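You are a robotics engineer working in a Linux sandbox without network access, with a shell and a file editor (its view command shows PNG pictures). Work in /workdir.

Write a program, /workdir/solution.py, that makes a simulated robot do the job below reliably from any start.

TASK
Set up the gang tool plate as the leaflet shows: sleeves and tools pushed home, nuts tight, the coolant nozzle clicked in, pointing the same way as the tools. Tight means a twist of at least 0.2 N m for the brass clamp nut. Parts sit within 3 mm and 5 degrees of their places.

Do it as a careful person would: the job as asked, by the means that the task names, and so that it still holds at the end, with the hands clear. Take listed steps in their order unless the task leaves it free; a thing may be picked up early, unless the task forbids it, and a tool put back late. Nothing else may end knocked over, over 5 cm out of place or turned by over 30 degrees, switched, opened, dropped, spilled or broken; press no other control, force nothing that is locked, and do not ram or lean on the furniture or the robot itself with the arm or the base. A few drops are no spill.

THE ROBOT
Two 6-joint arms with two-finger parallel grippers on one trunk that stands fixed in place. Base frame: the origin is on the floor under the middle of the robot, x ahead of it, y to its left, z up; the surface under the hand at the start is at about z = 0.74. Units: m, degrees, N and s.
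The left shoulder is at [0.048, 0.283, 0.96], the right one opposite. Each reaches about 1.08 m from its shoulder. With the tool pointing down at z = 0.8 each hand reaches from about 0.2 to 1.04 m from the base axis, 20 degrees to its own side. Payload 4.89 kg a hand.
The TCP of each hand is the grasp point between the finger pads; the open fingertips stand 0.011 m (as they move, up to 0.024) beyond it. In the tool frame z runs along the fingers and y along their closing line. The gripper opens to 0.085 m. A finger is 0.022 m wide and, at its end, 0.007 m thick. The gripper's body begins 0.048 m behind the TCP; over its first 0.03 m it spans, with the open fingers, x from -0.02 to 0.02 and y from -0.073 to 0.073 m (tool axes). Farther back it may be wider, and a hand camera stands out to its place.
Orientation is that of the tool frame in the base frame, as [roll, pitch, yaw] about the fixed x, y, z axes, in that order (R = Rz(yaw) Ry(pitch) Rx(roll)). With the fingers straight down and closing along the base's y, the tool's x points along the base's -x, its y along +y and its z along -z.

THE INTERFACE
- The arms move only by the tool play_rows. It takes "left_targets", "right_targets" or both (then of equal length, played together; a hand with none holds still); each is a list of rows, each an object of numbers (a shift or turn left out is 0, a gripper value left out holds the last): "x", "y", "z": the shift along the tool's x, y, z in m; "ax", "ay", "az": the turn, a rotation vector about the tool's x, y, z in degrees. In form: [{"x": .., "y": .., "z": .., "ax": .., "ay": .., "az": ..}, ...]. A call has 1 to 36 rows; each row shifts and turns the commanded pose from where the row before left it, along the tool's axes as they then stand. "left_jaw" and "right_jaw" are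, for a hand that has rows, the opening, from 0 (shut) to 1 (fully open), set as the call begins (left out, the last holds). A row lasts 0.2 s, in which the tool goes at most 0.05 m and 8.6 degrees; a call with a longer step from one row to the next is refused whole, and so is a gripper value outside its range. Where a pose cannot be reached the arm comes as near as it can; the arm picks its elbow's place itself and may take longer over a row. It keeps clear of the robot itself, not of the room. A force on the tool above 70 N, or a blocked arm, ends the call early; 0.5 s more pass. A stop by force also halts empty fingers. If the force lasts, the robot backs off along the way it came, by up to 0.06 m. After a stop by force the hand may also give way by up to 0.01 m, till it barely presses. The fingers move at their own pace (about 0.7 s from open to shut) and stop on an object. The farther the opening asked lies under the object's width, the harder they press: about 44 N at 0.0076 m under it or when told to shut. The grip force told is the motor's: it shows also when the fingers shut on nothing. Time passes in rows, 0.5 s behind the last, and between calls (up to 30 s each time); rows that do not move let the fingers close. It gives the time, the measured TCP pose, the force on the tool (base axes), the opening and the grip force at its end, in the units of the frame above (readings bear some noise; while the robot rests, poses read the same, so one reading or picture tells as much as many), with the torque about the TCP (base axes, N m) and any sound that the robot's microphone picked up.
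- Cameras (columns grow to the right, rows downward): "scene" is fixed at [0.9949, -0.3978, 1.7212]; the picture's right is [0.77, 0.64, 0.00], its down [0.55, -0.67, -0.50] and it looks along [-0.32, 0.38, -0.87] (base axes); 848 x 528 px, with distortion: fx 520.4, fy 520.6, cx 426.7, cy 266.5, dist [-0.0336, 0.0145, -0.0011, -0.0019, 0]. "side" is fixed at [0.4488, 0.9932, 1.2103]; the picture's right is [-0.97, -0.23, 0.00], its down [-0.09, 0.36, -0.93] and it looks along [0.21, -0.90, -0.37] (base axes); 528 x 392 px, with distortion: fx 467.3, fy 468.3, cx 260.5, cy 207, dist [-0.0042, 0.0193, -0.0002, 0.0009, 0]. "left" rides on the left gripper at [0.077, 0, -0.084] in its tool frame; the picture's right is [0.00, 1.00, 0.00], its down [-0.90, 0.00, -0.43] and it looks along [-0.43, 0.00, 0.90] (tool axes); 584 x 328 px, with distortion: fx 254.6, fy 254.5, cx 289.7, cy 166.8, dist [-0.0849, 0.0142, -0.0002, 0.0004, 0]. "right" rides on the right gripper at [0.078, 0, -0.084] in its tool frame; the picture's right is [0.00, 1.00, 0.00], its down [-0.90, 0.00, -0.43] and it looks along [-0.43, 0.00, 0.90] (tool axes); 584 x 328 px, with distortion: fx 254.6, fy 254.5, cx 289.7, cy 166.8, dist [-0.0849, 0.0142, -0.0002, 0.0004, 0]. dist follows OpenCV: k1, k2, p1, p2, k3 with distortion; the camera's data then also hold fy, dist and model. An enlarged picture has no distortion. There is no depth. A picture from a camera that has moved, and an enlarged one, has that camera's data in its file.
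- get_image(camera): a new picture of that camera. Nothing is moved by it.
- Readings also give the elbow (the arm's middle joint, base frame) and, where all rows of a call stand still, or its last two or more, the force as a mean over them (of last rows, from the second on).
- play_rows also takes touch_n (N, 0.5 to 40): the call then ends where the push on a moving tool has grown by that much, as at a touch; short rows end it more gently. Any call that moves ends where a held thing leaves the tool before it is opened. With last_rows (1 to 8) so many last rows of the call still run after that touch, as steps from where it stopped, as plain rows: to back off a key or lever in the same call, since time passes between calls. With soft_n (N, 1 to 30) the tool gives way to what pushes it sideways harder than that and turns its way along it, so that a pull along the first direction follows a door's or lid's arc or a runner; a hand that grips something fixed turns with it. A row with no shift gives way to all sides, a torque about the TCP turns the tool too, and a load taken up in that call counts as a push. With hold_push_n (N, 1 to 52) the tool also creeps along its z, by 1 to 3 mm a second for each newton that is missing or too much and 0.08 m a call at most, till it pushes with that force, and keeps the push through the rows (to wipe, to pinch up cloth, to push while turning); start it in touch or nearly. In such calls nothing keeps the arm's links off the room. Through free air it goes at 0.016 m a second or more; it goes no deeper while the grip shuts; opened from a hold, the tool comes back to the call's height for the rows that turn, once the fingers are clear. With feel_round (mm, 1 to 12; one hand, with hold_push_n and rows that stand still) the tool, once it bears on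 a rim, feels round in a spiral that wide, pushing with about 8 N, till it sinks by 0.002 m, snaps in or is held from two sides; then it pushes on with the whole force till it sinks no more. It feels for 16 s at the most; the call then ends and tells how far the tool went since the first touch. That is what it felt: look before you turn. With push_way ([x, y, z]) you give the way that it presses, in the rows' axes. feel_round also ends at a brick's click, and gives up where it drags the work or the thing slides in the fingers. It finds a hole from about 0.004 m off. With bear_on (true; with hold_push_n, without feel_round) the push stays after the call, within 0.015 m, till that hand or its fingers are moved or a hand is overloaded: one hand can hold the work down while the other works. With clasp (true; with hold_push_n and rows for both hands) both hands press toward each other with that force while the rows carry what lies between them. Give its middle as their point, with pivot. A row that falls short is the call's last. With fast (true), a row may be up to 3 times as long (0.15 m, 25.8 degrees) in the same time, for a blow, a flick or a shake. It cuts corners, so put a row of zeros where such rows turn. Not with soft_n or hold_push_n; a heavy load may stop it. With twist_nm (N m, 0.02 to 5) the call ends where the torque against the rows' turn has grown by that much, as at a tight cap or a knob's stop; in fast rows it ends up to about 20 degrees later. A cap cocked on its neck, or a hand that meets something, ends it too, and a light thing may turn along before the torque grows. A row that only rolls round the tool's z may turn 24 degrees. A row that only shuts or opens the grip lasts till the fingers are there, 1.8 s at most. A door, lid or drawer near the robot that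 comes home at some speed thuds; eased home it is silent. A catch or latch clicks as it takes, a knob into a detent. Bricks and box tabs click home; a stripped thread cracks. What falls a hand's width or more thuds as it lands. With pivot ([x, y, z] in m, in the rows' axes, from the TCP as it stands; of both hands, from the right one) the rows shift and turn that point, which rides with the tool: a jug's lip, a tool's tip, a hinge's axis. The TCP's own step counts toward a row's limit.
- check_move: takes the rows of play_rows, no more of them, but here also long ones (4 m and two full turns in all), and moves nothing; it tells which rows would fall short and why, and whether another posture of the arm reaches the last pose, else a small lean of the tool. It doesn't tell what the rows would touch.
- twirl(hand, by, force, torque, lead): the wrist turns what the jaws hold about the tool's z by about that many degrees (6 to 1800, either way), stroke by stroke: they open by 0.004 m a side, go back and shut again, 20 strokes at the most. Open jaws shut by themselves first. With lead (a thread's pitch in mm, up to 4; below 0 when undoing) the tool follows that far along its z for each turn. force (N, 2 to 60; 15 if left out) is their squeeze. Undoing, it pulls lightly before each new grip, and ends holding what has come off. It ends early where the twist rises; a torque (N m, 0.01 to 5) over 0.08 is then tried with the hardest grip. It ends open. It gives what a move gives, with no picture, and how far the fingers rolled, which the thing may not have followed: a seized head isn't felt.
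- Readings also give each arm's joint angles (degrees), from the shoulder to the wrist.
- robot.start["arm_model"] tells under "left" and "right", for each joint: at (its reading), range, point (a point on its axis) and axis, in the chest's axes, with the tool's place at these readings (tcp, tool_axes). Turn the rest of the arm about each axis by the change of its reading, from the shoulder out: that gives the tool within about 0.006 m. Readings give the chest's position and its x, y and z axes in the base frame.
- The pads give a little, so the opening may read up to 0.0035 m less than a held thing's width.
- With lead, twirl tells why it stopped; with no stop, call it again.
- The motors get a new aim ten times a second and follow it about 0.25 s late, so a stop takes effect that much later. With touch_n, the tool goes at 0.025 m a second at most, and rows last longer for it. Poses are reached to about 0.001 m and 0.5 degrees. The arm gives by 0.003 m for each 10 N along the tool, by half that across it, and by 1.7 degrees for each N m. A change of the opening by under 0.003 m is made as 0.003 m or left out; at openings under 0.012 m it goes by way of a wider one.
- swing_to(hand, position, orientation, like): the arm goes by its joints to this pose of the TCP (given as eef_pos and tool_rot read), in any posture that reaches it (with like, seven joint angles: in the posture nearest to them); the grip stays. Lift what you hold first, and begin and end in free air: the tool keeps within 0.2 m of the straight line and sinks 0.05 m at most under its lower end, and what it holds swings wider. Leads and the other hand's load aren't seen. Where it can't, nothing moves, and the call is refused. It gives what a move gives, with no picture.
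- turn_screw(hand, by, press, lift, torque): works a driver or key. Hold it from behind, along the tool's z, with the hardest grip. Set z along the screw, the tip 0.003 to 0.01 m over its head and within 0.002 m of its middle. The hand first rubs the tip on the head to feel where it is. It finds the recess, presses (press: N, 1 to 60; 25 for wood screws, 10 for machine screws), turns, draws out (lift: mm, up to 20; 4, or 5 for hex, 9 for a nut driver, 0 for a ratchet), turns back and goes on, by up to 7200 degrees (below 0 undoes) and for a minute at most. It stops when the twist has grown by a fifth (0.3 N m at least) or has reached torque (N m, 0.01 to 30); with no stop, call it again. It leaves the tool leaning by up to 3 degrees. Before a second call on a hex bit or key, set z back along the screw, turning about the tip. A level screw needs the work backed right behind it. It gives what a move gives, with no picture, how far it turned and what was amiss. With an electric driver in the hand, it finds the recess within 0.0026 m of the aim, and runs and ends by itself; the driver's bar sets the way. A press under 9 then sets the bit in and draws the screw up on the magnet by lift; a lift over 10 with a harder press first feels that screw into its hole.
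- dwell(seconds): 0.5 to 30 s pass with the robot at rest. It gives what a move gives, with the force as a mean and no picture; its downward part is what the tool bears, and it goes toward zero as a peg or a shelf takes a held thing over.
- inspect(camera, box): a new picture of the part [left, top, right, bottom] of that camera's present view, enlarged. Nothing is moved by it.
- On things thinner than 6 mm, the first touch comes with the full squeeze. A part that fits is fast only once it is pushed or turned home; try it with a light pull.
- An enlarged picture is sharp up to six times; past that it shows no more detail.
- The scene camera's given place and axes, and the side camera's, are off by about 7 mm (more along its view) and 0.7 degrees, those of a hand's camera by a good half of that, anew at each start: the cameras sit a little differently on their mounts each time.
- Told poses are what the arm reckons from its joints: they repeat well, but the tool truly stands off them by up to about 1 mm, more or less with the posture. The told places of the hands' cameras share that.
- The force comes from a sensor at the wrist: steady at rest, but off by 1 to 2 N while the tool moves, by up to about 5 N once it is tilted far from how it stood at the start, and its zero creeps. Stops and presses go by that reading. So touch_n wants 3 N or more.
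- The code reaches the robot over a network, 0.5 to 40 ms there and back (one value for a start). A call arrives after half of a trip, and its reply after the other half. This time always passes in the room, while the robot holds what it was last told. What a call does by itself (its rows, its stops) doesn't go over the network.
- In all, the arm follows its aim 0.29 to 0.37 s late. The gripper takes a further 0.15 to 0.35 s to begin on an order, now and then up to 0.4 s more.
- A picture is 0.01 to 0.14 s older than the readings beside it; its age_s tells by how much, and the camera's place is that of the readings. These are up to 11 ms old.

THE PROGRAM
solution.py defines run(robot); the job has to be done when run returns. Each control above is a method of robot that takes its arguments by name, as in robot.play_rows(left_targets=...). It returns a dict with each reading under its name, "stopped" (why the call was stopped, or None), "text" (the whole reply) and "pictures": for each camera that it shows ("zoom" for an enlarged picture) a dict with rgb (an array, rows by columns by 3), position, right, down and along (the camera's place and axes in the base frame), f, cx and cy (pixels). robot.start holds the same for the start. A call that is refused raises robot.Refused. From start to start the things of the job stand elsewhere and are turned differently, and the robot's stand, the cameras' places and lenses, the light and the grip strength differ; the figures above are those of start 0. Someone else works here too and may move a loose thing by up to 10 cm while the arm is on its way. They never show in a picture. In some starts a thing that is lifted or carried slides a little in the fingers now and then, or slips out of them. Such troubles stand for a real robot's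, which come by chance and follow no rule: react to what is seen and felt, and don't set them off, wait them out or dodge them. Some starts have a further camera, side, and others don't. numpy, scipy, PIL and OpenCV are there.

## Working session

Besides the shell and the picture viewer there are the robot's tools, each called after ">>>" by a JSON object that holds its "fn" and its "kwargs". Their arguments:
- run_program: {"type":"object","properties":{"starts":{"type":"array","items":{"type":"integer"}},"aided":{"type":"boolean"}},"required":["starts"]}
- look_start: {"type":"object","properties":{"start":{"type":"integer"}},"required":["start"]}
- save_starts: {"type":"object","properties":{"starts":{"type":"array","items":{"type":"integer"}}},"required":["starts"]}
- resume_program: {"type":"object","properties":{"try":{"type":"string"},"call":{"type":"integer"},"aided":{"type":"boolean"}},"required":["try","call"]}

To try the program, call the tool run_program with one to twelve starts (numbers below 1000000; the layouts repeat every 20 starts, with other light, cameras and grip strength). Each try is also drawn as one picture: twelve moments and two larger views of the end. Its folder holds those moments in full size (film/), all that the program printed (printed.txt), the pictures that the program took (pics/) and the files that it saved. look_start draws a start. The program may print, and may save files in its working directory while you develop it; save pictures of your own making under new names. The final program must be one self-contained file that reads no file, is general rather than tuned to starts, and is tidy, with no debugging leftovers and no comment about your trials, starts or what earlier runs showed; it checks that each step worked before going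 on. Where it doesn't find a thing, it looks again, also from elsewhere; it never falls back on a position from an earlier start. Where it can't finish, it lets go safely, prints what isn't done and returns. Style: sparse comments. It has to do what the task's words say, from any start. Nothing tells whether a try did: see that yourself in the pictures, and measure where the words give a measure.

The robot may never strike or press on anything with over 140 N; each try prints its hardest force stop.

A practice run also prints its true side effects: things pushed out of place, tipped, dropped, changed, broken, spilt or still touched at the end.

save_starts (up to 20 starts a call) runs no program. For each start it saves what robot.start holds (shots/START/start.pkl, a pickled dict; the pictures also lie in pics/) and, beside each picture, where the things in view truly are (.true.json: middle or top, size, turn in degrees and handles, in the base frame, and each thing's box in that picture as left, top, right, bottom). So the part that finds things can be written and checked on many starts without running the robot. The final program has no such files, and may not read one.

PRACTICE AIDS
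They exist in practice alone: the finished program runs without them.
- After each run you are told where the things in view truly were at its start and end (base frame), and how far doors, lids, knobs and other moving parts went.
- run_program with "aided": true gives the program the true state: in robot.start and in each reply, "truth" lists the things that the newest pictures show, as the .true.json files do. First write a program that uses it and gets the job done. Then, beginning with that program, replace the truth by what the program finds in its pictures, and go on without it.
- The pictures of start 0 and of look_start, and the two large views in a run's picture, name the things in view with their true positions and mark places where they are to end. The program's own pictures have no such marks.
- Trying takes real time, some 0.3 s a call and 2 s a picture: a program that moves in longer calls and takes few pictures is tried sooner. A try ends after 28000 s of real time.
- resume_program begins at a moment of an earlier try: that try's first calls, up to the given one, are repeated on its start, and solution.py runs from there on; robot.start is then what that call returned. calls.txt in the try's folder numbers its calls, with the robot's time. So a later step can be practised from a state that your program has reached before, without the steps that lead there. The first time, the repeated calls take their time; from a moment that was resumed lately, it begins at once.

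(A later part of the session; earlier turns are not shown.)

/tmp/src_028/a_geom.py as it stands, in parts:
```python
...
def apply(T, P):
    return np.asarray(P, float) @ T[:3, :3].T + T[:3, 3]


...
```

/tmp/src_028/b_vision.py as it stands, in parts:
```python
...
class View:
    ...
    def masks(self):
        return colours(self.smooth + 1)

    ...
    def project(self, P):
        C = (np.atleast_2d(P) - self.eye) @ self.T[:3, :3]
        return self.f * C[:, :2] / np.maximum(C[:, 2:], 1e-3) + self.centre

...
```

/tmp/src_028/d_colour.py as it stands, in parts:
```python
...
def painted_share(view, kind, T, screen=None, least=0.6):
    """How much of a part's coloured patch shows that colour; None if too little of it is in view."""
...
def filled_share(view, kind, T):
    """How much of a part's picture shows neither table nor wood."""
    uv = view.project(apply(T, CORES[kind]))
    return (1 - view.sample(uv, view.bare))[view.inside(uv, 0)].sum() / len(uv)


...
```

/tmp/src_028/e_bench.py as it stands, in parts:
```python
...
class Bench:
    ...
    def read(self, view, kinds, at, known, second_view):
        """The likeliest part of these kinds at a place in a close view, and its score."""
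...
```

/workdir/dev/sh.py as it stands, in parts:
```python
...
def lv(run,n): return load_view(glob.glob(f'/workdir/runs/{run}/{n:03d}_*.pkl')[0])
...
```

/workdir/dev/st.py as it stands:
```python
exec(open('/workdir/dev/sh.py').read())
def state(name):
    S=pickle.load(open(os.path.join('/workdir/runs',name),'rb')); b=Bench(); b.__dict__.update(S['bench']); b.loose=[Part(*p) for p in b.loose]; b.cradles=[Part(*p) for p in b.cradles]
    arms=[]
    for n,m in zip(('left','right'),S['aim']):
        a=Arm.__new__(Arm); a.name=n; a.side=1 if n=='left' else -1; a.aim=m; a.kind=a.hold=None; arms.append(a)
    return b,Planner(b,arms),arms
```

View /workdir/v/a.png

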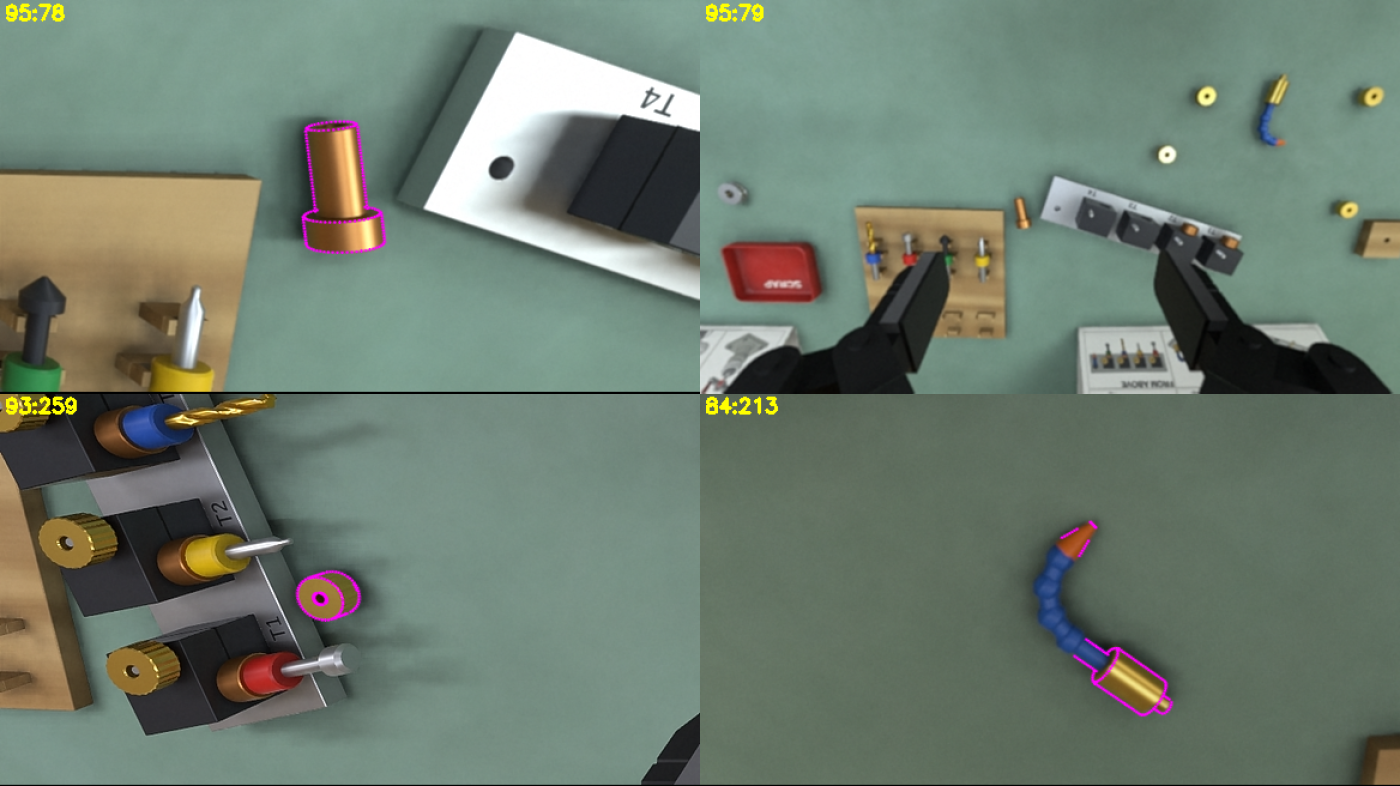

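```bash
cd /workdir && export OMP_NUM_THREADS=1; sed -n '/def masks/,/def project/p' src/b_vision.py | head -60; cat > /tmp/t1.py <<'EOF'
exec(open('/workdir/dev/st.py').read())
v=lv('028_start95',79); T=v.extra['args'][1]
print(painted_share(v,'sleeve',T),filled_share(v,'sleeve',T))
u=np.round(v.project(apply(T,[[0,0,0.01]]))[0]).astype(int)
hsv=cv2.cvtColor(v.rgb,cv2.COLOR_RGB2HSV)
for k in range(3): print(hsv[u[1],u[0]-7:u[0]+8,k])
for m in ('bronze','wood','gold'): print(m,v.masks[m][u[1],u[0]-7:u[0]+8].astype(int))
EOF
python /tmp/t1.py; grep -c " gone " runs/02[568]_*/log.txt | grep -v ":0"
```

```text
    def masks(self):
        return colours(self.smooth + 1)

    def bare(self):
        gleam = int(self.f / 70)
        bronze = ~widened(~widened(self.masks["bronze"], gleam), gleam)
        return (self.masks["table"] | self.masks["wood"] & ~bronze).astype(np.float32)

    def blurred(self, sigma):
        sigma = round(2 * sigma) / 2
        if sigma not in self.blurs:
            self.blurs[sigma] = cv2.GaussianBlur(self.smooth, (0, 0), sigma)
        return self.blurs[sigma]

    def project(self, P):
0.084113024 0.10334382
[78 69 30 17 15 15 16 16 17 17 17 22 46 74 77]
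[ 50  36  38 111 152 148 139 134 131 138 146  90  38  41  50]
[103  98  87  94 114 160 206 231 225 177 112  82  88  93  96]
bronze [0 0 0 0 0 0 0 0 0 0 0 0 0 0 0]
wood [0 0 0 1 1 1 1 1 1 1 1 1 0 0 0]
gold [0 0 0 0 0 0 0 0 0 0 0 0 0 0 0]
runs/025_start41/log.txt:6
runs/025_start43/log.txt:1
runs/025_start54/log.txt:1
runs/025_start57/log.txt:1
runs/026_start60/log.txt:2
runs/026_start69/log.txt:1
runs/026_start74/log.txt:1
runs/028_start95/log.txt:28
```

```bash
cd /workdir && sed -n '/^def colours/,/^def /p' src/b_vision.py
```

```text
def colours(rgb):
    """Masks of the colours that matter, with the light's cast taken out by way of the table top."""
    table = table_colour(rgb)
    hue, saturation, value = cv2.split(cv2.cvtColor((rgb * (np.array([0.84, 1.0, 0.89]) / table)).astype(np.float32),
                                                    cv2.COLOR_RGB2HSV))

    def tint(low, high, least, most=1.1, dimmest=0.3):
        return ((hue - low) % 360 < (high - low) % 360) & (saturation > least) & (saturation < most) & (value > dimmest)

    masks = {"table": tint(105, 180, 0.075, 0.32, 0.5), "gold": tint(35, 66, 0.58), "bronze": tint(12, 35, 0.62),
             "wood": tint(24, 48, 0.25, 0.6), "red": tint(335, 10, 0.55, dimmest=0.25),
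             "blue": tint(200, 250, 0.5, dimmest=0.25), "green": tint(105, 175, 0.38, dimmest=0.35)}
    glare = tint(42, 78, 0.12, dimmest=1.65)
    masks["gold"] |= glare
    masks["wood"] &= ~glare
    labels = cv2.connectedComponents(widened(masks["bronze"] | masks["wood"], 1).astype(np.uint8))[1]
    metal = np.bincount(labels.ravel(), masks["bronze"].ravel()) > 0.3 * np.bincount(labels.ravel())
    masks["bronze"] |= masks["wood"] & metal[labels]            # bronze that mirrors the table looks like wood
    masks["wood"] &= ~masks["bronze"]
    masks["dark"] = (value < 0.78) & (saturation < 0.42) & ~tint(105, 180, 0.075, 0.32, 0.36) & ~masks["wood"]
    masks["pale"] = (value >= 0.62) & (saturation < 0.25) & ~masks["table"]
    return masks


class View:
    """A picture without distortion, with its camera's pose and the hand that is in front of it."""

    def __init__(self, picture, correction=None, tool=None, width=OPEN):
        rgb = np.ascontiguousarray(picture["rgb"])
        self.f, self.centre = float(picture["f"]), np.array([picture["cx"], picture["cy"]], float)
        if "dist" in picture:
            K = np.array([[self.f, 0, self.centre[0]], [0, self.f, self.centre[1]], [0, 0, 1]])
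            lens = K.copy()
            lens[1, 1] = picture.get("fy", self.f)
            maps = cv2.initUndistortRectifyMap(lens, np.array(picture["dist"], float), None, K,
                                               rgb.shape[1::-1], cv2.CV_32FC1)
            rgb = cv2.remap(rgb, *maps, cv2.INTER_CUBIC, borderMode=cv2.BORDER_REPLICATE)
        self.rgb, self.size = rgb, np.array(rgb.shape[1::-1])
        self.smooth, self.blurs = smoothed(rgb), {}
        u, _, vt = np.linalg.svd(np.stack([picture[k] for k in ("right", "down", "along")], 1))
        self.told = pose(picture["position"], u @ vt)
        self.T = self.told if correction is None else self.told @ correction
        self.tool, self.width = tool, width
        self.screen = Shape() if tool is None else Shape().add(finger_shape(width), tool)

    @property
    def eye(self):
        return self.T[:3, 3]

    def own_hand(self):
        return self.covered(finger_shape(self.width).box((0, 0, -66), (40, 146, 36)), self.tool, 5)

    def carries(self, shape, T):
        """Counts a held part as a piece of the hand."""
        self.screen.add(shape, T, edges=False)
        self.own_hand |= self.covered(shape, T, 6)

    def masks(self):
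        return colours(self.smooth + 1)

    def bare(self):
        gleam = int(self.f / 70)
        bronze = ~widened(~widened(self.masks["bronze"], gleam), gleam)
        return (self.masks["table"] | self.masks["wood"] & ~bronze).astype(np.float32)

    def blurred(self, sigma):
        sigma = round(2 * sigma) / 2
        if sigma not in self.blurs:
            self.blurs[sigma] = cv2.GaussianBlur(self.smooth, (0, 0), sigma)
        return self.blurs[sigma]

    def project(self, P):
        C = (np.atleast_2d(P) - self.eye) @ self.T[:3, :3]
        return self.f * C[:, :2] / np.maximum(C[:, 2:], 1e-3) + self.centre

    def scale(self, at):
        """Pixels for each mm at this place."""
        return self.f * MM / np.linalg.norm(at - self.eye)

    def on_level(self, uv, z):
        uv = np.atleast_2d(uv)
        d = np.c_[(uv - self.centre) / self.f, np.ones(len(uv))] @ self.T[:3, :3].T
        return self.eye + d * ((z - self.eye[2]) / np.minimum(d[:, 2:], -1e-3))

    def inside(self, uv, margin=3):
        return ((uv >= margin) & (uv <= self.size - 1 - margin)).all(-1)

    def sample(self, uv, image=None):
        uv = np.asarray(uv, np.float32)
        grid = uv.reshape(len(uv), -1, 2)
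        values = cv2.remap(self.smooth if image is None else image, grid, None, cv2.INTER_LINEAR,
                           borderMode=cv2.BORDER_REPLICATE)
        return values.reshape(uv.shape[:-1] + values.shape[2:])

    def covered(self, shape, T, grow=0):
        """The pixels that a shape covers."""
        mask = np.zeros(self.rgb.shape[:2], np.uint8)
        for corners in shape.corners():
            P = apply(T, corners)
            P = P[(P - self.eye) @ self.T[:3, 2] > 0.01]
            if len(P) > 2:
                cv2.fillConvexPoly(mask, cv2.convexHull(np.round(self.project(P)).astype(np.int32)), 1)
        return widened(mask, grow)

    def outline(self, shape, T, screen=None, own_hand=True):
        """The shape's visible edge points: in the room, in the picture, their normals and weights."""
        P, tangent, outer = shape.visible(apply(inv(T), self.eye))
        P, tangent = apply(T, P), tangent @ T[:3, :3].T
        uv = self.project(P)
        keep = self.inside(uv)
        if own_hand:
            keep &= ~self.screen.hides(self.eye, P, 0.0004)
        if screen is not None:
            keep &= ~screen.hides(self.eye, P, -0.0003)
        P, uv = P[keep], uv[keep]
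        t = self.project(P + 1e-4 * tangent[keep]) - uv
        length = np.linalg.norm(t, axis=1) + 1e-9
        face_on = np.minimum(1, length * np.linalg.norm(P - self.eye, axis=1) / (1e-4 * self.f))
        return P, uv, np.c_[-t[:, 1], t[:, 0]] / length[:, None], np.where(outer[keep], 1.0, 0.5) * face_on

    def steps(self, uv, normal, offsets):
        """How sharply the colour changes across each edge point, at these offsets from it."""
        along = np.c_[normal[:, 1], -normal[:, 0]]
        at = uv[:, None] + offsets[None, :, None] * normal[:, None]
        change = sum(self.sample(at + k * along[:, None] + 0.7 * normal[:, None])
                     - self.sample(at + k * along[:, None] - 0.7 * normal[:, None]) for k in (-1.5, 0, 1.5))
        return np.linalg.norm(change, axis=-1) / 3

    def match(self, uv, normal, reach):
        """The offset from each point to the likeliest edge, and how clear that edge is (0 to 1)."""
        offsets = np.arange(-np.ceil(reach) - 0.5, np.ceil(reach) + 0.6, 0.5)
        g = self.steps(uv, normal, offsets)
        peak = (g[:, 1:-1] >= g[:, 2:]) & (g[:, 1:-1] > g[:, :-2])
        merit = peak * np.minimum(g[:, 1:-1], 40) * np.exp(-(offsets[1:-1] / reach) ** 2)
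        i, k = np.arange(len(g)), merit.argmax(1) + 1
        a, b, c = g[i, k - 1], g[i, k], g[i, k + 1]
        offset = offsets[k] + np.clip(0.25 * (a - c) / np.minimum(a - 2 * b + c, -1e-6), -0.3, 0.3)
        return offset, np.clip((b - 3) / 8, 0, 1) * peak.any(1)

    def slopes(self, P, normal):
        """How the picture of each point moves along its normal as the point moves in the room."""
        C = (P - self.eye) @ self.T[:3, :3]
        g = np.c_[normal, -(normal * C[:, :2]).sum(1) / C[:, 2]] * (self.f / C[:, 2:])
        return g @ self.T[:3, :3].T


def edge_terms(view, shape, T, reach, screen=None, own_hand=True):
```

```bash
cd /workdir && wc -l src/*.py && cat src/f_plan.py
```

```text
   378 src/a_geom.py
   267 src/b_vision.py
   160 src/c_arm.py
   230 src/d_colour.py
   284 src/e_bench.py
   435 src/f_plan.py
   235 src/g_eyes.py
   597 src/h_job.py
  2586 total


# ---------------------------------------------------------------- planning

STEPS = ([(kind, i) for kind in ("holder", "sleeve") for i in range(4)] + list(zip(LEAFLET_ORDER, range(4)))
         + [("nut", i) for i in range(4)] + [("nozzle", 0)])
CLEAR = 0.082           # carried this far over the table, a thing passes over all parts
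STANDOFF = 0.075        # the hand looks at a part from this far back
DEEPER = 0.0058         # a cradle's posts keep the fingers this far from a full grip

# Where a part is gripped (mm): the place along its z, its width there, how far the fingertips reach past.
GRIPS = {"holder": (20, 40, 11.6), "nut": (10.5, 24.8, 5.5), "sleeve": (-13, 24, 7), "nozzle": (17, 20, 7),
         **{colour: (-13, 20, 7) for colour in TOOLS}}
SPARE_GRIPS = {
    "holder": ((20, 40),),
    "nut": ((10.5, 24.8), (0, 24.8), (21, 24.8)),
    "sleeve": ((-6, 24), (-18, 24), (6, 24), (14, 15.8), (26, 15.8), (38, 15.8)),
    "nozzle": ((17, 20), (0, 20), (32, 20)),
    **dict.fromkeys(TOOLS, ((-7, 20), (-20, 20), (5, 20), (14, 9.9), (-28, 8), (32, 9.9), (-42, 15), (-50, 14), (-60, 8))),
}
END_GRIPS = {"sleeve": (11, 46), "nut": (8, 16), "holder": (20, 40)}
HOSE = (24, 0, 77.3)    # the nozzle is taken here where its body can't be got at
HOSE_WIDTH = 0.013
ROLL = 110              # the nozzle is rolled this far at the most, and topples on from there
# How a part goes in: the way along its z, over what length (mm), and its point that enters first (mm).
ENTRIES = {"holder": (-1, 54.5, (*STUD_HOLE, 0)), "nut": (-1, 14.5, (0, 0, 0)), "sleeve": (1, 34, (0, 0, 34)),
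           "nozzle": (-1, 9, (0, 0, -9)), **{colour: (1, 30, (0, 0, 30)) for colour in TOOLS}}
WORK_ZONE = [(-175, 240, -60, 70), (-150, 110, -150, 0)]

Hold = collections.namedtuple("Hold", "G width cost")               # G: the part's pose in the tool's frame
Pick = collections.namedtuple("Pick", "cost arm part hold T opening")


def backed(T, distance):
    return shifted(T, -distance * T[:3, 2])


def lifted(T, hand):
    lowest = min(apply(T, hand.ends)[:, 2].min(), apply(T, hand.body)[:, 2].min() - 0.008)
    return shifted(T, Z * max(0.0, TABLE + CLEAR - lowest))


def run_up(kind, goal):
    """The shift from a seat to where the part is just clear of it."""
    sign, length, _ = ENTRIES[kind]
    return -sign * (length + 4) * MM * goal[:3, 2]


def strain(arm, T):
    """A cost that grows near the limits of the arm."""
    _, roll, spare, _ = posture(arm.side, T)
    return abs(roll) / 600 + max(0, abs(roll) - 150) / 25 + max(0, 1 - spare / 0.03)


def stances(arm, kind, T, G, tilts=(0,)):
    """The reachable poses of the tool, with their costs, for a part at T that may turn about its own axis."""
    if kind in ("holder", "nozzle", "plate"):
        spins = [0]
    else:
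        spins = range(0, 360, 15) if abs(T[2, 2]) > 0.7 else [a + tilt for a in (0, 180) for tilt in tilts]
    poses = [T @ pose(R=turn(Z, a)) @ inv(G) for a in spins]
    return by_cost((strain(arm, P) + 3 * abs(P[2, 1]), P) for P in poses
                   if P[2, 2] < -0.45 and abs(P[2, 1]) < 0.2 + max(tilts) / 60 and arm.reaches(P))


def holds(part):
    """The grips on a resting part: the closing line level, the fingers leaning about it."""
    along, width, depth = np.array(GRIPS[part.kind]) * MM
    R, leans, found = part.T[:3, :3], (0, 7, 15, 30, 45), []
    if part.kind == "holder":
        yaws = heading(R[:, abs(R[2]).argmin()]) + np.arange(0, 360, 90)
    elif abs(R[2, 2]) > 0.7:
        yaws, leans = [heading(R[:, 0])], (0, 20, 45)
    else:
        yaws = heading(R[:, 2]) + np.array([180, 0])
    if part.cradled:
        depth, leans = depth - DEEPER, (0, 5, 10)
    if part.kind == "nozzle":
        leans += (52, 58)
    grips = [(along * Z, width, depth, yaw, 0.6 * (level(yaw) @ R[:, 2] > 0.5)) for yaw in yaws]
    if part.kind == "nozzle":
        grips += [(np.array(HOSE) * MM, HOSE_WIDTH, depth - 0.01 * max(0, R[2, 0]), heading(R @ (-0.1, 0, 1)) + a, 2)
                  for a in (-90, 90)]
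    for (at, across, past, yaw, cost), lean in itertools.product(grips, {s * a for a in leans for s in (1, -1)}):
        tool = down(yaw, lean)
        if part.kind == "holder" and abs(tool[:, 1] @ R[:, 0]) > 0.7:
            across, cost = 0.046, cost + 1
        found.append(hold_at(part, at, tool, across, past, cost + abs(lean) / (10 if part.cradled else 40)))
    return sorted(filter(None, found), key=lambda hold: hold.cost)


def hold_at(part, at, tool, width, depth, cost):
    """The hold with the fingertips this far past a place on the part, or as far as the floor lets them."""
    T, hand = pose(apply(part.T, at) - tool[:, 2] * (fingertip(width) - depth), tool), empty_hand(width)
    T[2, 3] += max(0.0, part.floor + 0.0015 - apply(T, hand.ends)[:, 2].min())
    return Hold(inv(T) @ part.T, width, cost) if apply(T, hand.body)[:, 2].min() > part.floor + 0.01 else None


def makeshifts(part):
    """Any grips that will do to take a part out of an awkward place."""
    R, found = part.T[:3, :3], []
    side = R[:, 1] if part.kind != "nozzle" else np.cross(Z, R[:, 2])
    grips = [(side, *grip) for grip in SPARE_GRIPS[part.kind]] + [(R[:, 0], 20, 46)] * (part.kind == "holder")
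    if part.kind in END_GRIPS:
        grips.append((R[:, 2], *END_GRIPS[part.kind]))
    for rank, (closing, along, width) in enumerate(grips):
        for sign, lean, depth in itertools.product((1, -1), (0, -15, 15, -30, 30, -45, 45), (7, 4, 1.5)):
            tool = down(heading(sign * closing) + 90, lean)
            hold = abs(unit(closing)[2]) < 0.6 and hold_at(
                part, along * MM * Z, swing(tool[:, 1], sign * closing) @ tool, width * MM, depth * MM,
                rank / 5 + abs(lean) / 40 + 3 / depth)
            if hold:
                gaps = finger_shape(hold.width).distance(apply(hold.G, FINE_CLOUDS[part.kind]))
                found += [hold] * bool(gaps.min() > -0.001 and (gaps < 0.0006).sum() >= 8)
    return found


def plate_holds():
    found = []
    for x, tips, yaw, lean in itertools.product((-4, -25), (2, 11), (0, 180), (0, -12, 12)):
        tool = down(yaw, lean)
        T = pose(np.array([x, 0, tips + abs(lean) / 7]) * MM - tool[:, 2] * fingertip(0.07), tool)
        found.append(Hold(inv(T), 0.07, abs(x + 4) / 15 + tips / 10 + abs(lean) / 20))
    return found


def grasp(arm, part, hold, cloud, tilts=(0,)):
    """The best way for an arm to come to this hold on a resting part; None if there is no room."""
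    extras, floor = (0.004,) if part.cradled else (0.015, 0.006), part.floor - TABLE + 0.0008
    for extra in extras:
        hand = empty_hand(round(hold.width + extra, 3))
        for cost, T in stances(arm, part.kind, part.T, hold.G, tilts):
            if (all(hand.room(arm, backed(T, d), cloud, floor) > 0.0003 for d in (0, STANDOFF, 0.015, 0.04))
                    and empty_hand(round(hold.width + 0.002, 3)).room(arm, T, cloud, -1) > -0.001):
                return Pick(hold.cost + cost + 0.5 * (extra < extras[0]), arm, part, hold, T, hold.width + extra)
    return None


def seating(arm, hold, kind, goal, cloud, off_plate, care):
    """The cost and the tool's pose of the best way to seat a held part, or None; care widens the margins."""
    options = stances(arm, kind, goal, hold.G, (0, -10, 10, -20, 20))
    if kind == "nut":
        options = [(cost, T) for cost, T in options if T[2, 2] < -0.99 and abs(posture(arm.side, T)[1]) < 45][:3]
    for cost, T in options:
        loaded, released = Hand(hold.width, SHAPES[kind], hold.G), empty_hand(round(hold.width + 0.008, 3))
        before = shifted(T, run_up(kind, goal))
        checks = [(released, backed(T, d), cloud) for d in (STANDOFF, 0, 0.03)]
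        checks += [(loaded, lifted(before, loaded), cloud), (loaded, before, cloud), (loaded, T, off_plate)]
        if kind == "nut":
            checks += [(empty_hand(0.038), T @ pose(R=turn(Z, a)), cloud) for a in (-120, -60, 60, 120)]
        if all(hand.room(arm, at, points) > (care - 1) * MM and posture(arm.side, at)[2] > 0.01 * care
               for hand, at, points in checks):
            return cost, T
    return None


def resting(kind, rest, at, yaw):
    middle = apply(rest, SHAPES[kind].hull().mean(0))
    return Part(kind, flat(at[0], at[1], yaw) @ shifted(rest, -middle * (1, 1, 0)))


def in_the_way(part, arm, hand, poses, gap=0.004):
    cloud = padded(apply(part.T, CLOUDS[part.kind]), gap)
    return not part.cradled and any(hand.room(arm, T, cloud, -1) < 0 for T in poses)


def upset(part):
    """The angle between how a part lies and how it usually does."""
    return angle(part.T[2, :3], RESTS[part.kind][0][2, :3])


def roll_left(T):
    """How far a lying nozzle has to roll to come onto its usual side."""
    return (np.degrees(np.arctan2(T[2, 1], -T[2, 0])) - 42) % 360 - 40


def rolled(T, degrees):
    """A lying nozzle's pose after it has rolled this far towards its usual side."""
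    axis, centre = unit(T[:3, 2] * (1, 1, 0)), pose(apply(T, 0.03 * Z))
    return shifted(centre @ pose(R=turn(axis, -degrees)) @ inv(centre) @ T, np.cross(Z, axis) * 0.01 * np.radians(degrees))


class Planner:
    def __init__(self, bench, arms):
        self.bench, self.arms = bench, arms
        self.whim, self.luck = 0, np.random.default_rng(0)          # after failures, other grips get their turn

    def surroundings(self, part, movable=True):
        return np.vstack([self.bench.cloud(part, movable, near=part.middle), padded(apply(part.T, CLOUDS[part.kind]), 0.0)])

    def shuffled(self, options):
        options = (hold._replace(cost=hold.cost + self.whim * self.luck.random()) for hold in options)
        return sorted(options, key=lambda hold: hold.cost)

    def picks(self, part, movable=True):
        cloud = self.surroundings(part, movable)
        options = self.shuffled(hold for hold in holds(part) if not part.askew or hold.width == HOSE_WIDTH)
        return by_cost(filter(None, (grasp(arm, part, hold, cloud) for hold in options for arm in self.arms)))

    def rescues(self, part):
        """The best makeshift picks, one for each arm and direction."""
        cloud, found = self.surroundings(part), {}
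        for hold, arm in itertools.product(self.shuffled(makeshifts(part)), self.arms):
            key = (arm.name, *hold.G[:3, :3].round(1).ravel())
            tilts = (0,) if abs(hold.G[1, 2]) > 0.5 else (0, -12, 12, -25, 25)
            found[key] = found.get(key) or grasp(arm, part, hold, cloud, tilts)
        return by_cost(filter(None, found.values()))

    def seating(self, arm, hold, step, part=None, movable=True, care=1):
        goal = self.bench.seat(*step)
        if not stances(arm, step[0], goal, hold.G, (0, -20, 20)):
            return None
        return seating(arm, hold, step[0], goal, *(self.bench.cloud(part, movable, plate, goal[:3, 3])
                                                   for plate in (True, False)), care)

    def direct(self, step, part, movable=True):
        """The picks from which a part can go straight to its seat, each with its whole cost."""
        found = []
        for pick in self.picks(part, movable):
            seated = self.seating(pick.arm, pick.hold, step, part, movable)
            if seated:
                cramped = not self.seating(pick.arm, pick.hold, step, part, movable, care=3)
                found.append(pick._replace(cost=pick.cost + seated[0] + 0.5 * cramped))
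        return by_cost(found)

    def clearings(self, step, part):
        """The loose parts that alone keep a part from its seat, each with a test for the place that it is taken to."""
        pick = cheapest(self.direct(step, part, movable=False))
        if pick is None:
            return []
        seated = self.seating(pick.arm, pick.hold, step, part, False)[1]
        before = shifted(seated, run_up(step[0], self.bench.seat(*step)))
        hand = Hand(pick.opening, part.shape, pick.hold.G)
        poses = [backed(T, d) for T in (pick.T, seated, before) for d in (0, 0.03)]
        return [(other, lambda laid, _: None if in_the_way(laid, pick.arm, hand, poses, 0.015) else 0)
                for other in self.bench.loose if other is not part and in_the_way(other, pick.arm, hand, poses)]

    def way_out(self, arm, hand, part):
        """The pose, aside if something overhangs the part that has been gripped, from which it can be lifted."""
        cloud = self.bench.cloud(part, near=part.middle)
        above = cloud[cloud[:, 2] > apply(part.T, part.shape.hull())[:, 2].max()]

        def merit(d):
            rising = min(hand.room(arm, shifted(arm.aim, d + h * Z), above) for h in np.arange(0, CLEAR, 0.008))
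            sliding = min(hand.room(arm, shifted(arm.aim, k * d), cloud) for k in (0.3, 0.6, 1))
            return min(rising, 0.004) + min(sliding, 0) - 0.03 * np.linalg.norm(d)

        if part.cradled or merit(np.zeros(3)) > 0.003:
            return arm.aim
        return shifted(arm.aim, max((d for r in (0, 0.008, 0.02, 0.035) for d in ring(np.zeros(3), r)), key=merit))

    def spots(self, part, keep_out=()):
        """Places on the table where a part may be laid aside, the best first; keep_out are poses of the plate."""
        bench, chosen = self.bench, []
        clearance = cv2.distanceTransform(bench.free.astype(np.uint8), cv2.DIST_L2, 5)[::5, ::5] * CELL
        P, clearance = CELLS[::5, ::5][clearance > 0.05], clearance[clearance > 0.05]
        for other in bench.loose:
            if other is not part:
                distances = np.linalg.norm(P[:, None, :2] - apply(other.T, other.shape.hull())[:, :2], axis=-1)
                clearance = np.minimum(clearance, distances.min(1))
        cost = (np.linalg.norm(P - part.middle, axis=1) + 10 * np.maximum(0, 0.075 - clearance)
                + 2 * np.maximum(0, abs(P[:, 0] - 0.64) - 0.14) + 2 * np.maximum(0, abs(P[:, 1]) - 0.5))
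        zone = [(x0 - 40, x1 + 40, y0 - 40, y1 + 40) for x0, x1, y0, y1 in WORK_ZONE]
        for at in P[np.argsort(cost)]:
            if all(np.linalg.norm(at - p) > 0.07 for p in chosen) and not any(
                    within(T, [at], zone) for T in [bench.plate, *keep_out]):
                chosen.append(at)
                yield at

    def layings(self, part, grips, keep_out=()):
        """For spot after spot, the ways to lay a part down there with one of the (cost, arm, hold) grips."""
        grips = [(cost + drop / MM, arm, hold._replace(G=shifted(hold.G, drop * Z)), *more)
                 for drop in (0, 0.003, 0.006) for cost, arm, hold, *more in grips]
        for at in itertools.islice(self.spots(part, keep_out), 30 * bool(grips)):
            cloud, found = self.bench.cloud(part, near=at, on_board=False), []
            for rest in RESTS[part.kind]:
                for yaw in [0] if part.kind != "holder" and abs(rest[2, 2]) > 0.7 else range(0, 360, 30):
                    laid = resting(part.kind, rest, at, yaw)
                    if part.shape.distance(apply(inv(laid.T), cloud[:, :3])).min(initial=1) < 0.012:
                        continue
                    laying, grip = first_grasp(laid, grips, cloud)
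                    if laying:
                        twist = angle(laid.T[:2, :3].ravel(), part.T[:2, :3].ravel())
                        found.append((laying.cost + twist / 300 + 9 * (rest is not RESTS[part.kind][0]), grip, laying))
            yield by_cost(found), cloud

    def laying(self, arm):
        """The handiest way to lay down what a hand holds; None if there is none."""
        layings = self.layings(Part(arm.kind, arm.held), [(0, arm, arm.hold)])
        return next((options[0][2] for options, _ in layings if options), None)

    def detour(self, part, test=lambda laid, cloud: 0, keep_out=()):
        """A pick and a laying that take a part elsewhere; test gives what a place costs, None if it won't do."""
        found = self.transfer(part, self.picks(part), test, keep_out)
        if not part.cradled and (found is None or self.whim * self.luck.random() > 1.5):
            found = self.transfer(part, self.rescues(part), lambda laid, _: 0 if upset(laid) < upset(part) + 20 else None,
                                  keep_out) or found
        if found is None:
            raise Trouble(f"the {part.kind} can't be moved to a better place")
        return found

    def transfer(self, part, picks, test, keep_out):
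        tumble = None
        for options, cloud in self.layings(part, [(pick.cost, pick.arm, pick.hold, pick) for pick in picks], keep_out):
            good = []
            for cost, grip, laying in options:
                extra = test(laying.part, cloud)
                if extra is not None:
                    good.append((cost + extra, grip[3], laying))
                elif tumble is None and upset(laying.part) < upset(part) - 30:
                    tumble = grip[3], laying
            if good:
                return cheapest(good)[1:]
            if tumble and upset(tumble[1].part) > 25:
                break
        return tumble

    def handiness(self, step, part):
        """A test for places from which a part can go straight to its seat."""
        grips = self.seatable(step, part)
        return lambda laid, cloud: cost_of(upset(laid) < 20 and first_grasp(laid, grips, cloud)[0])

    def rolling(self, part, cloud):
        """The pick by which a nozzle can be rolled onto its usual side where it lies, if there is room."""
        left = roll_left(part.T)
        if left < 40 or NOZZLE.distance(apply(inv(rolled(part.T, left)), cloud[:, :3])).min(initial=1) < 0.02:
            return None
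        stages = [Part("nozzle", rolled(part.T, a)) for a in np.linspace(min(ROLL, left - 20), 0, 4)]
        return next((grasp(arm, part, hold, cloud) for hold in holds(part) for arm in self.arms
                     if hold.width == HOSE_WIDTH and all(grasp(arm, stage, hold, cloud) for stage in stages)), None)

    def seatable(self, step, part=None):
        """The grips on a part in its usual rest with which it can be seated."""
        sample = resting(step[0], RESTS[step[0]][0], (0, 0), 0)
        found = [(self.seating(arm, hold, step, part, False), arm, hold) for hold in holds(sample) for arm in self.arms]
        return by_cost((seated[0] + hold.cost, arm, hold) for seated, arm, hold in found if seated)

    def way(self, arm, goal, hand):
        """Stations of a path to the goal that passes over everything."""
        cloud = self.bench.cloud()
        cloud = cloud[cloud[:, 2] > TABLE + 0.05]
        first, last = lifted(arm.aim, hand), lifted(goal, hand)
        for upright, margin, rise, pull in itertools.product((0, 1), (0.008, 0.002), (0, 0.03, 0.07, 0.14, 0.24),
                                                             (0, 0.06, 0.15)):
            vias = [shifted(T, Z * min(rise, max(0, 1.14 - T[2, 3])) - pull * X) for T in (first, last)]
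            if upright:
                vias = [pose(T[:3, 3], swing(T[:3, 2], -Z) @ T[:3, :3]) for T in vias]
            stations = [first] + vias * (rise + pull > 0) + [last]
            poses = [T for A, B in zip(stations, stations[1:]) for T in arm.route(A, B, 0.02)]
            poses = list(itertools.dropwhile(lambda T: not arm.reaches(T), poses[:5])) + poses[5:]
            if all(hand.room(arm, T, cloud, CLEAR - 0.006) > np.clip(0.15 * min(apart(T, first), apart(T, last)), 0.002, margin)
                   for T in poses[:-1]):
                return stations + [goal]
        raise Trouble(f"no clear way for the {arm.name} hand")

    def viewpoint(self, step):
        """An arm, and a pose from which its camera shows how deep the parts at this step's station sit."""
        at, hand = self.bench.seat(*step)[:3, 3] * (1, 1, 0) + (TABLE + 0.035) * Z, empty_hand(OPEN)
        cloud, front, options = self.bench.cloud(near=at), heading(-self.bench.plate[:3, 1]), []
        for arm, yaw, lean in itertools.product(self.arms, range(-60, 61, 20), (0, -15, 15)):
            T = pose(at, down(front + yaw, lean)) @ pose((-0.02, 0, -0.115))
            if hand.room(arm, T, cloud, CLEAR) > 0.004:
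                options.append((strain(arm, T) + (abs(yaw) + abs(lean)) / 60 + apart(arm.aim, T), arm, T))
        if not options:
            raise Trouble("there is no room to look at the plate")
        return cheapest(options)[1:]

    def workable(self, plate, steps, limit, care, loose_arms):
        """Whether these steps can be done with the plate there, at costs under the limit."""
        cloud = self.bench.cloud(movable=False, plate=False, near=plate[:3, 3], radius=0.36)
        for kind, station in steps:
            cradled = kind in BORED
            sample = Part(kind, flat(0, 0, 0) @ (CRADLE if cradled else RESTS[kind][0]), cradled=cradled)
            arms = self.arms[1:] if cradled else self.arms if kind == "nozzle" else loose_arms
            grips = [hold for hold in holds(sample) if hold.G[0, 2] < 0 or not cradled]
            spare = limit + (1.4 if kind == "nozzle" else 0)
            found = ((seating(arm, hold, kind, plate @ seat(kind, station), cloud, cloud, care), hold)
                     for hold in grips if hold.cost < spare for arm in arms)
            if not any(seated and seated[0] + hold.cost < spare for seated, hold in found):
                return False
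        return True

    def plate_move(self, steps):
        """A pick of the plate, the poses that it passes to a better place, and the parts that are in the way."""
        bench, plate = self.bench, Part("plate", self.bench.plate)
        own = bench.cloud(movable=False, near=plate.T[:3, 3])
        picks = by_cost(filter(None, (grasp(arm, plate, hold, own) for hold in plate_holds() for arm in self.arms)))
        cloud, hull = bench.cloud(movable=False, plate=False), PLATE.hull()[:8]
        cloud = cloud[cloud[:, 2] < TABLE + 0.3]
        clearance = cv2.distanceTransform(bench.free.astype(np.uint8), cv2.DIST_L2, 5) * CELL
        things = [apply(part.T, part.shape.hull()) for part in bench.loose if not part.cradled]
        goals = []
        for x, y, yaw in itertools.product(np.arange(0.56, 0.83, 0.025), np.arange(-0.15, 0.21, 0.025), range(-180, 180, 15)):
            T = flat(x, y, heading(plate.T[:3, 0]) + yaw)
            i, j = np.round((apply(T, hull)[:, :2] - CELLS[0, 0, :2]) / CELL).astype(int).T
            if clearance[i, j].min() > 0.03:
                crowd = sum(within(T, P, [(-170, 170, -50, 50)]) for P in things)
                goals.append((10 * apart(T, plate.T) + abs(yaw) / 60 + crowd, T))
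        plans = []
        for cost, goal in by_cost(goals):
            if plans and cost > cheapest(plans)[0] or len(plans) > 8:
                break
            if picks and self.workable(goal, steps, 0.7, 3, self.arms[:1]):
                plans += itertools.islice(self.carries(picks, goal, cloud), 1)
        if not plans:
            raise Trouble("the plate can't be moved to a better place")
        return cheapest(plans)[1:]

    def carries(self, picks, goal, cloud):
        """Low paths of the gripped plate to the goal, which only loose parts are in the way of."""
        start, shape = self.bench.plate, self.bench.assembly()
        for pick in picks[:8]:
            arm, G = pick.arm, pick.hold.G
            hand, wide, found = Hand(pick.opening, shape, G), Hand(pick.opening + 0.01, shape, G), []
            slid = pose(goal[:3, 3], start[:3, :3])
            for vias in ([], [slid], *([shifted(start, 0.04 * level(a))] for a in range(0, 360, 90))):
                stations = [T @ inv(G) for T in (start, *vias, goal)]
                poses = [T for A, B in zip(stations, stations[1:]) for T in arm.route(A, B, 0.012, 4)]
                least = min(0.008, hand.room(arm, pick.T, cloud, -1) - 0.001)
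                if all(hand.room(arm, T, cloud, -1) > least for T in poses + [backed(poses[-1], STANDOFF)]):
                    blockers = [part for part in self.bench.loose if in_the_way(part, arm, wide, [pick.T] + poses)]
                    sweep = sum(angle(A[:3, 1], B[:3, 1]) for A, B in zip(poses, poses[1:]))
                    found.append((10 * apart(start, goal) + sweep / 60 + len(blockers) + 0.2 * len(vias) + pick.cost,
                                  pick, [T @ G for T in poses], blockers))
            if found:
                yield cheapest(found)


def first_grasp(part, grips, cloud):
    """The first of the (cost, arm, hold) grips that can be taken on a part, with that cost added."""
    for grip in grips:
        found = grasp(grip[1], part, grip[2], cloud)
        if found:
            return found._replace(cost=found.cost + grip[0]), grip
    return None, None
```

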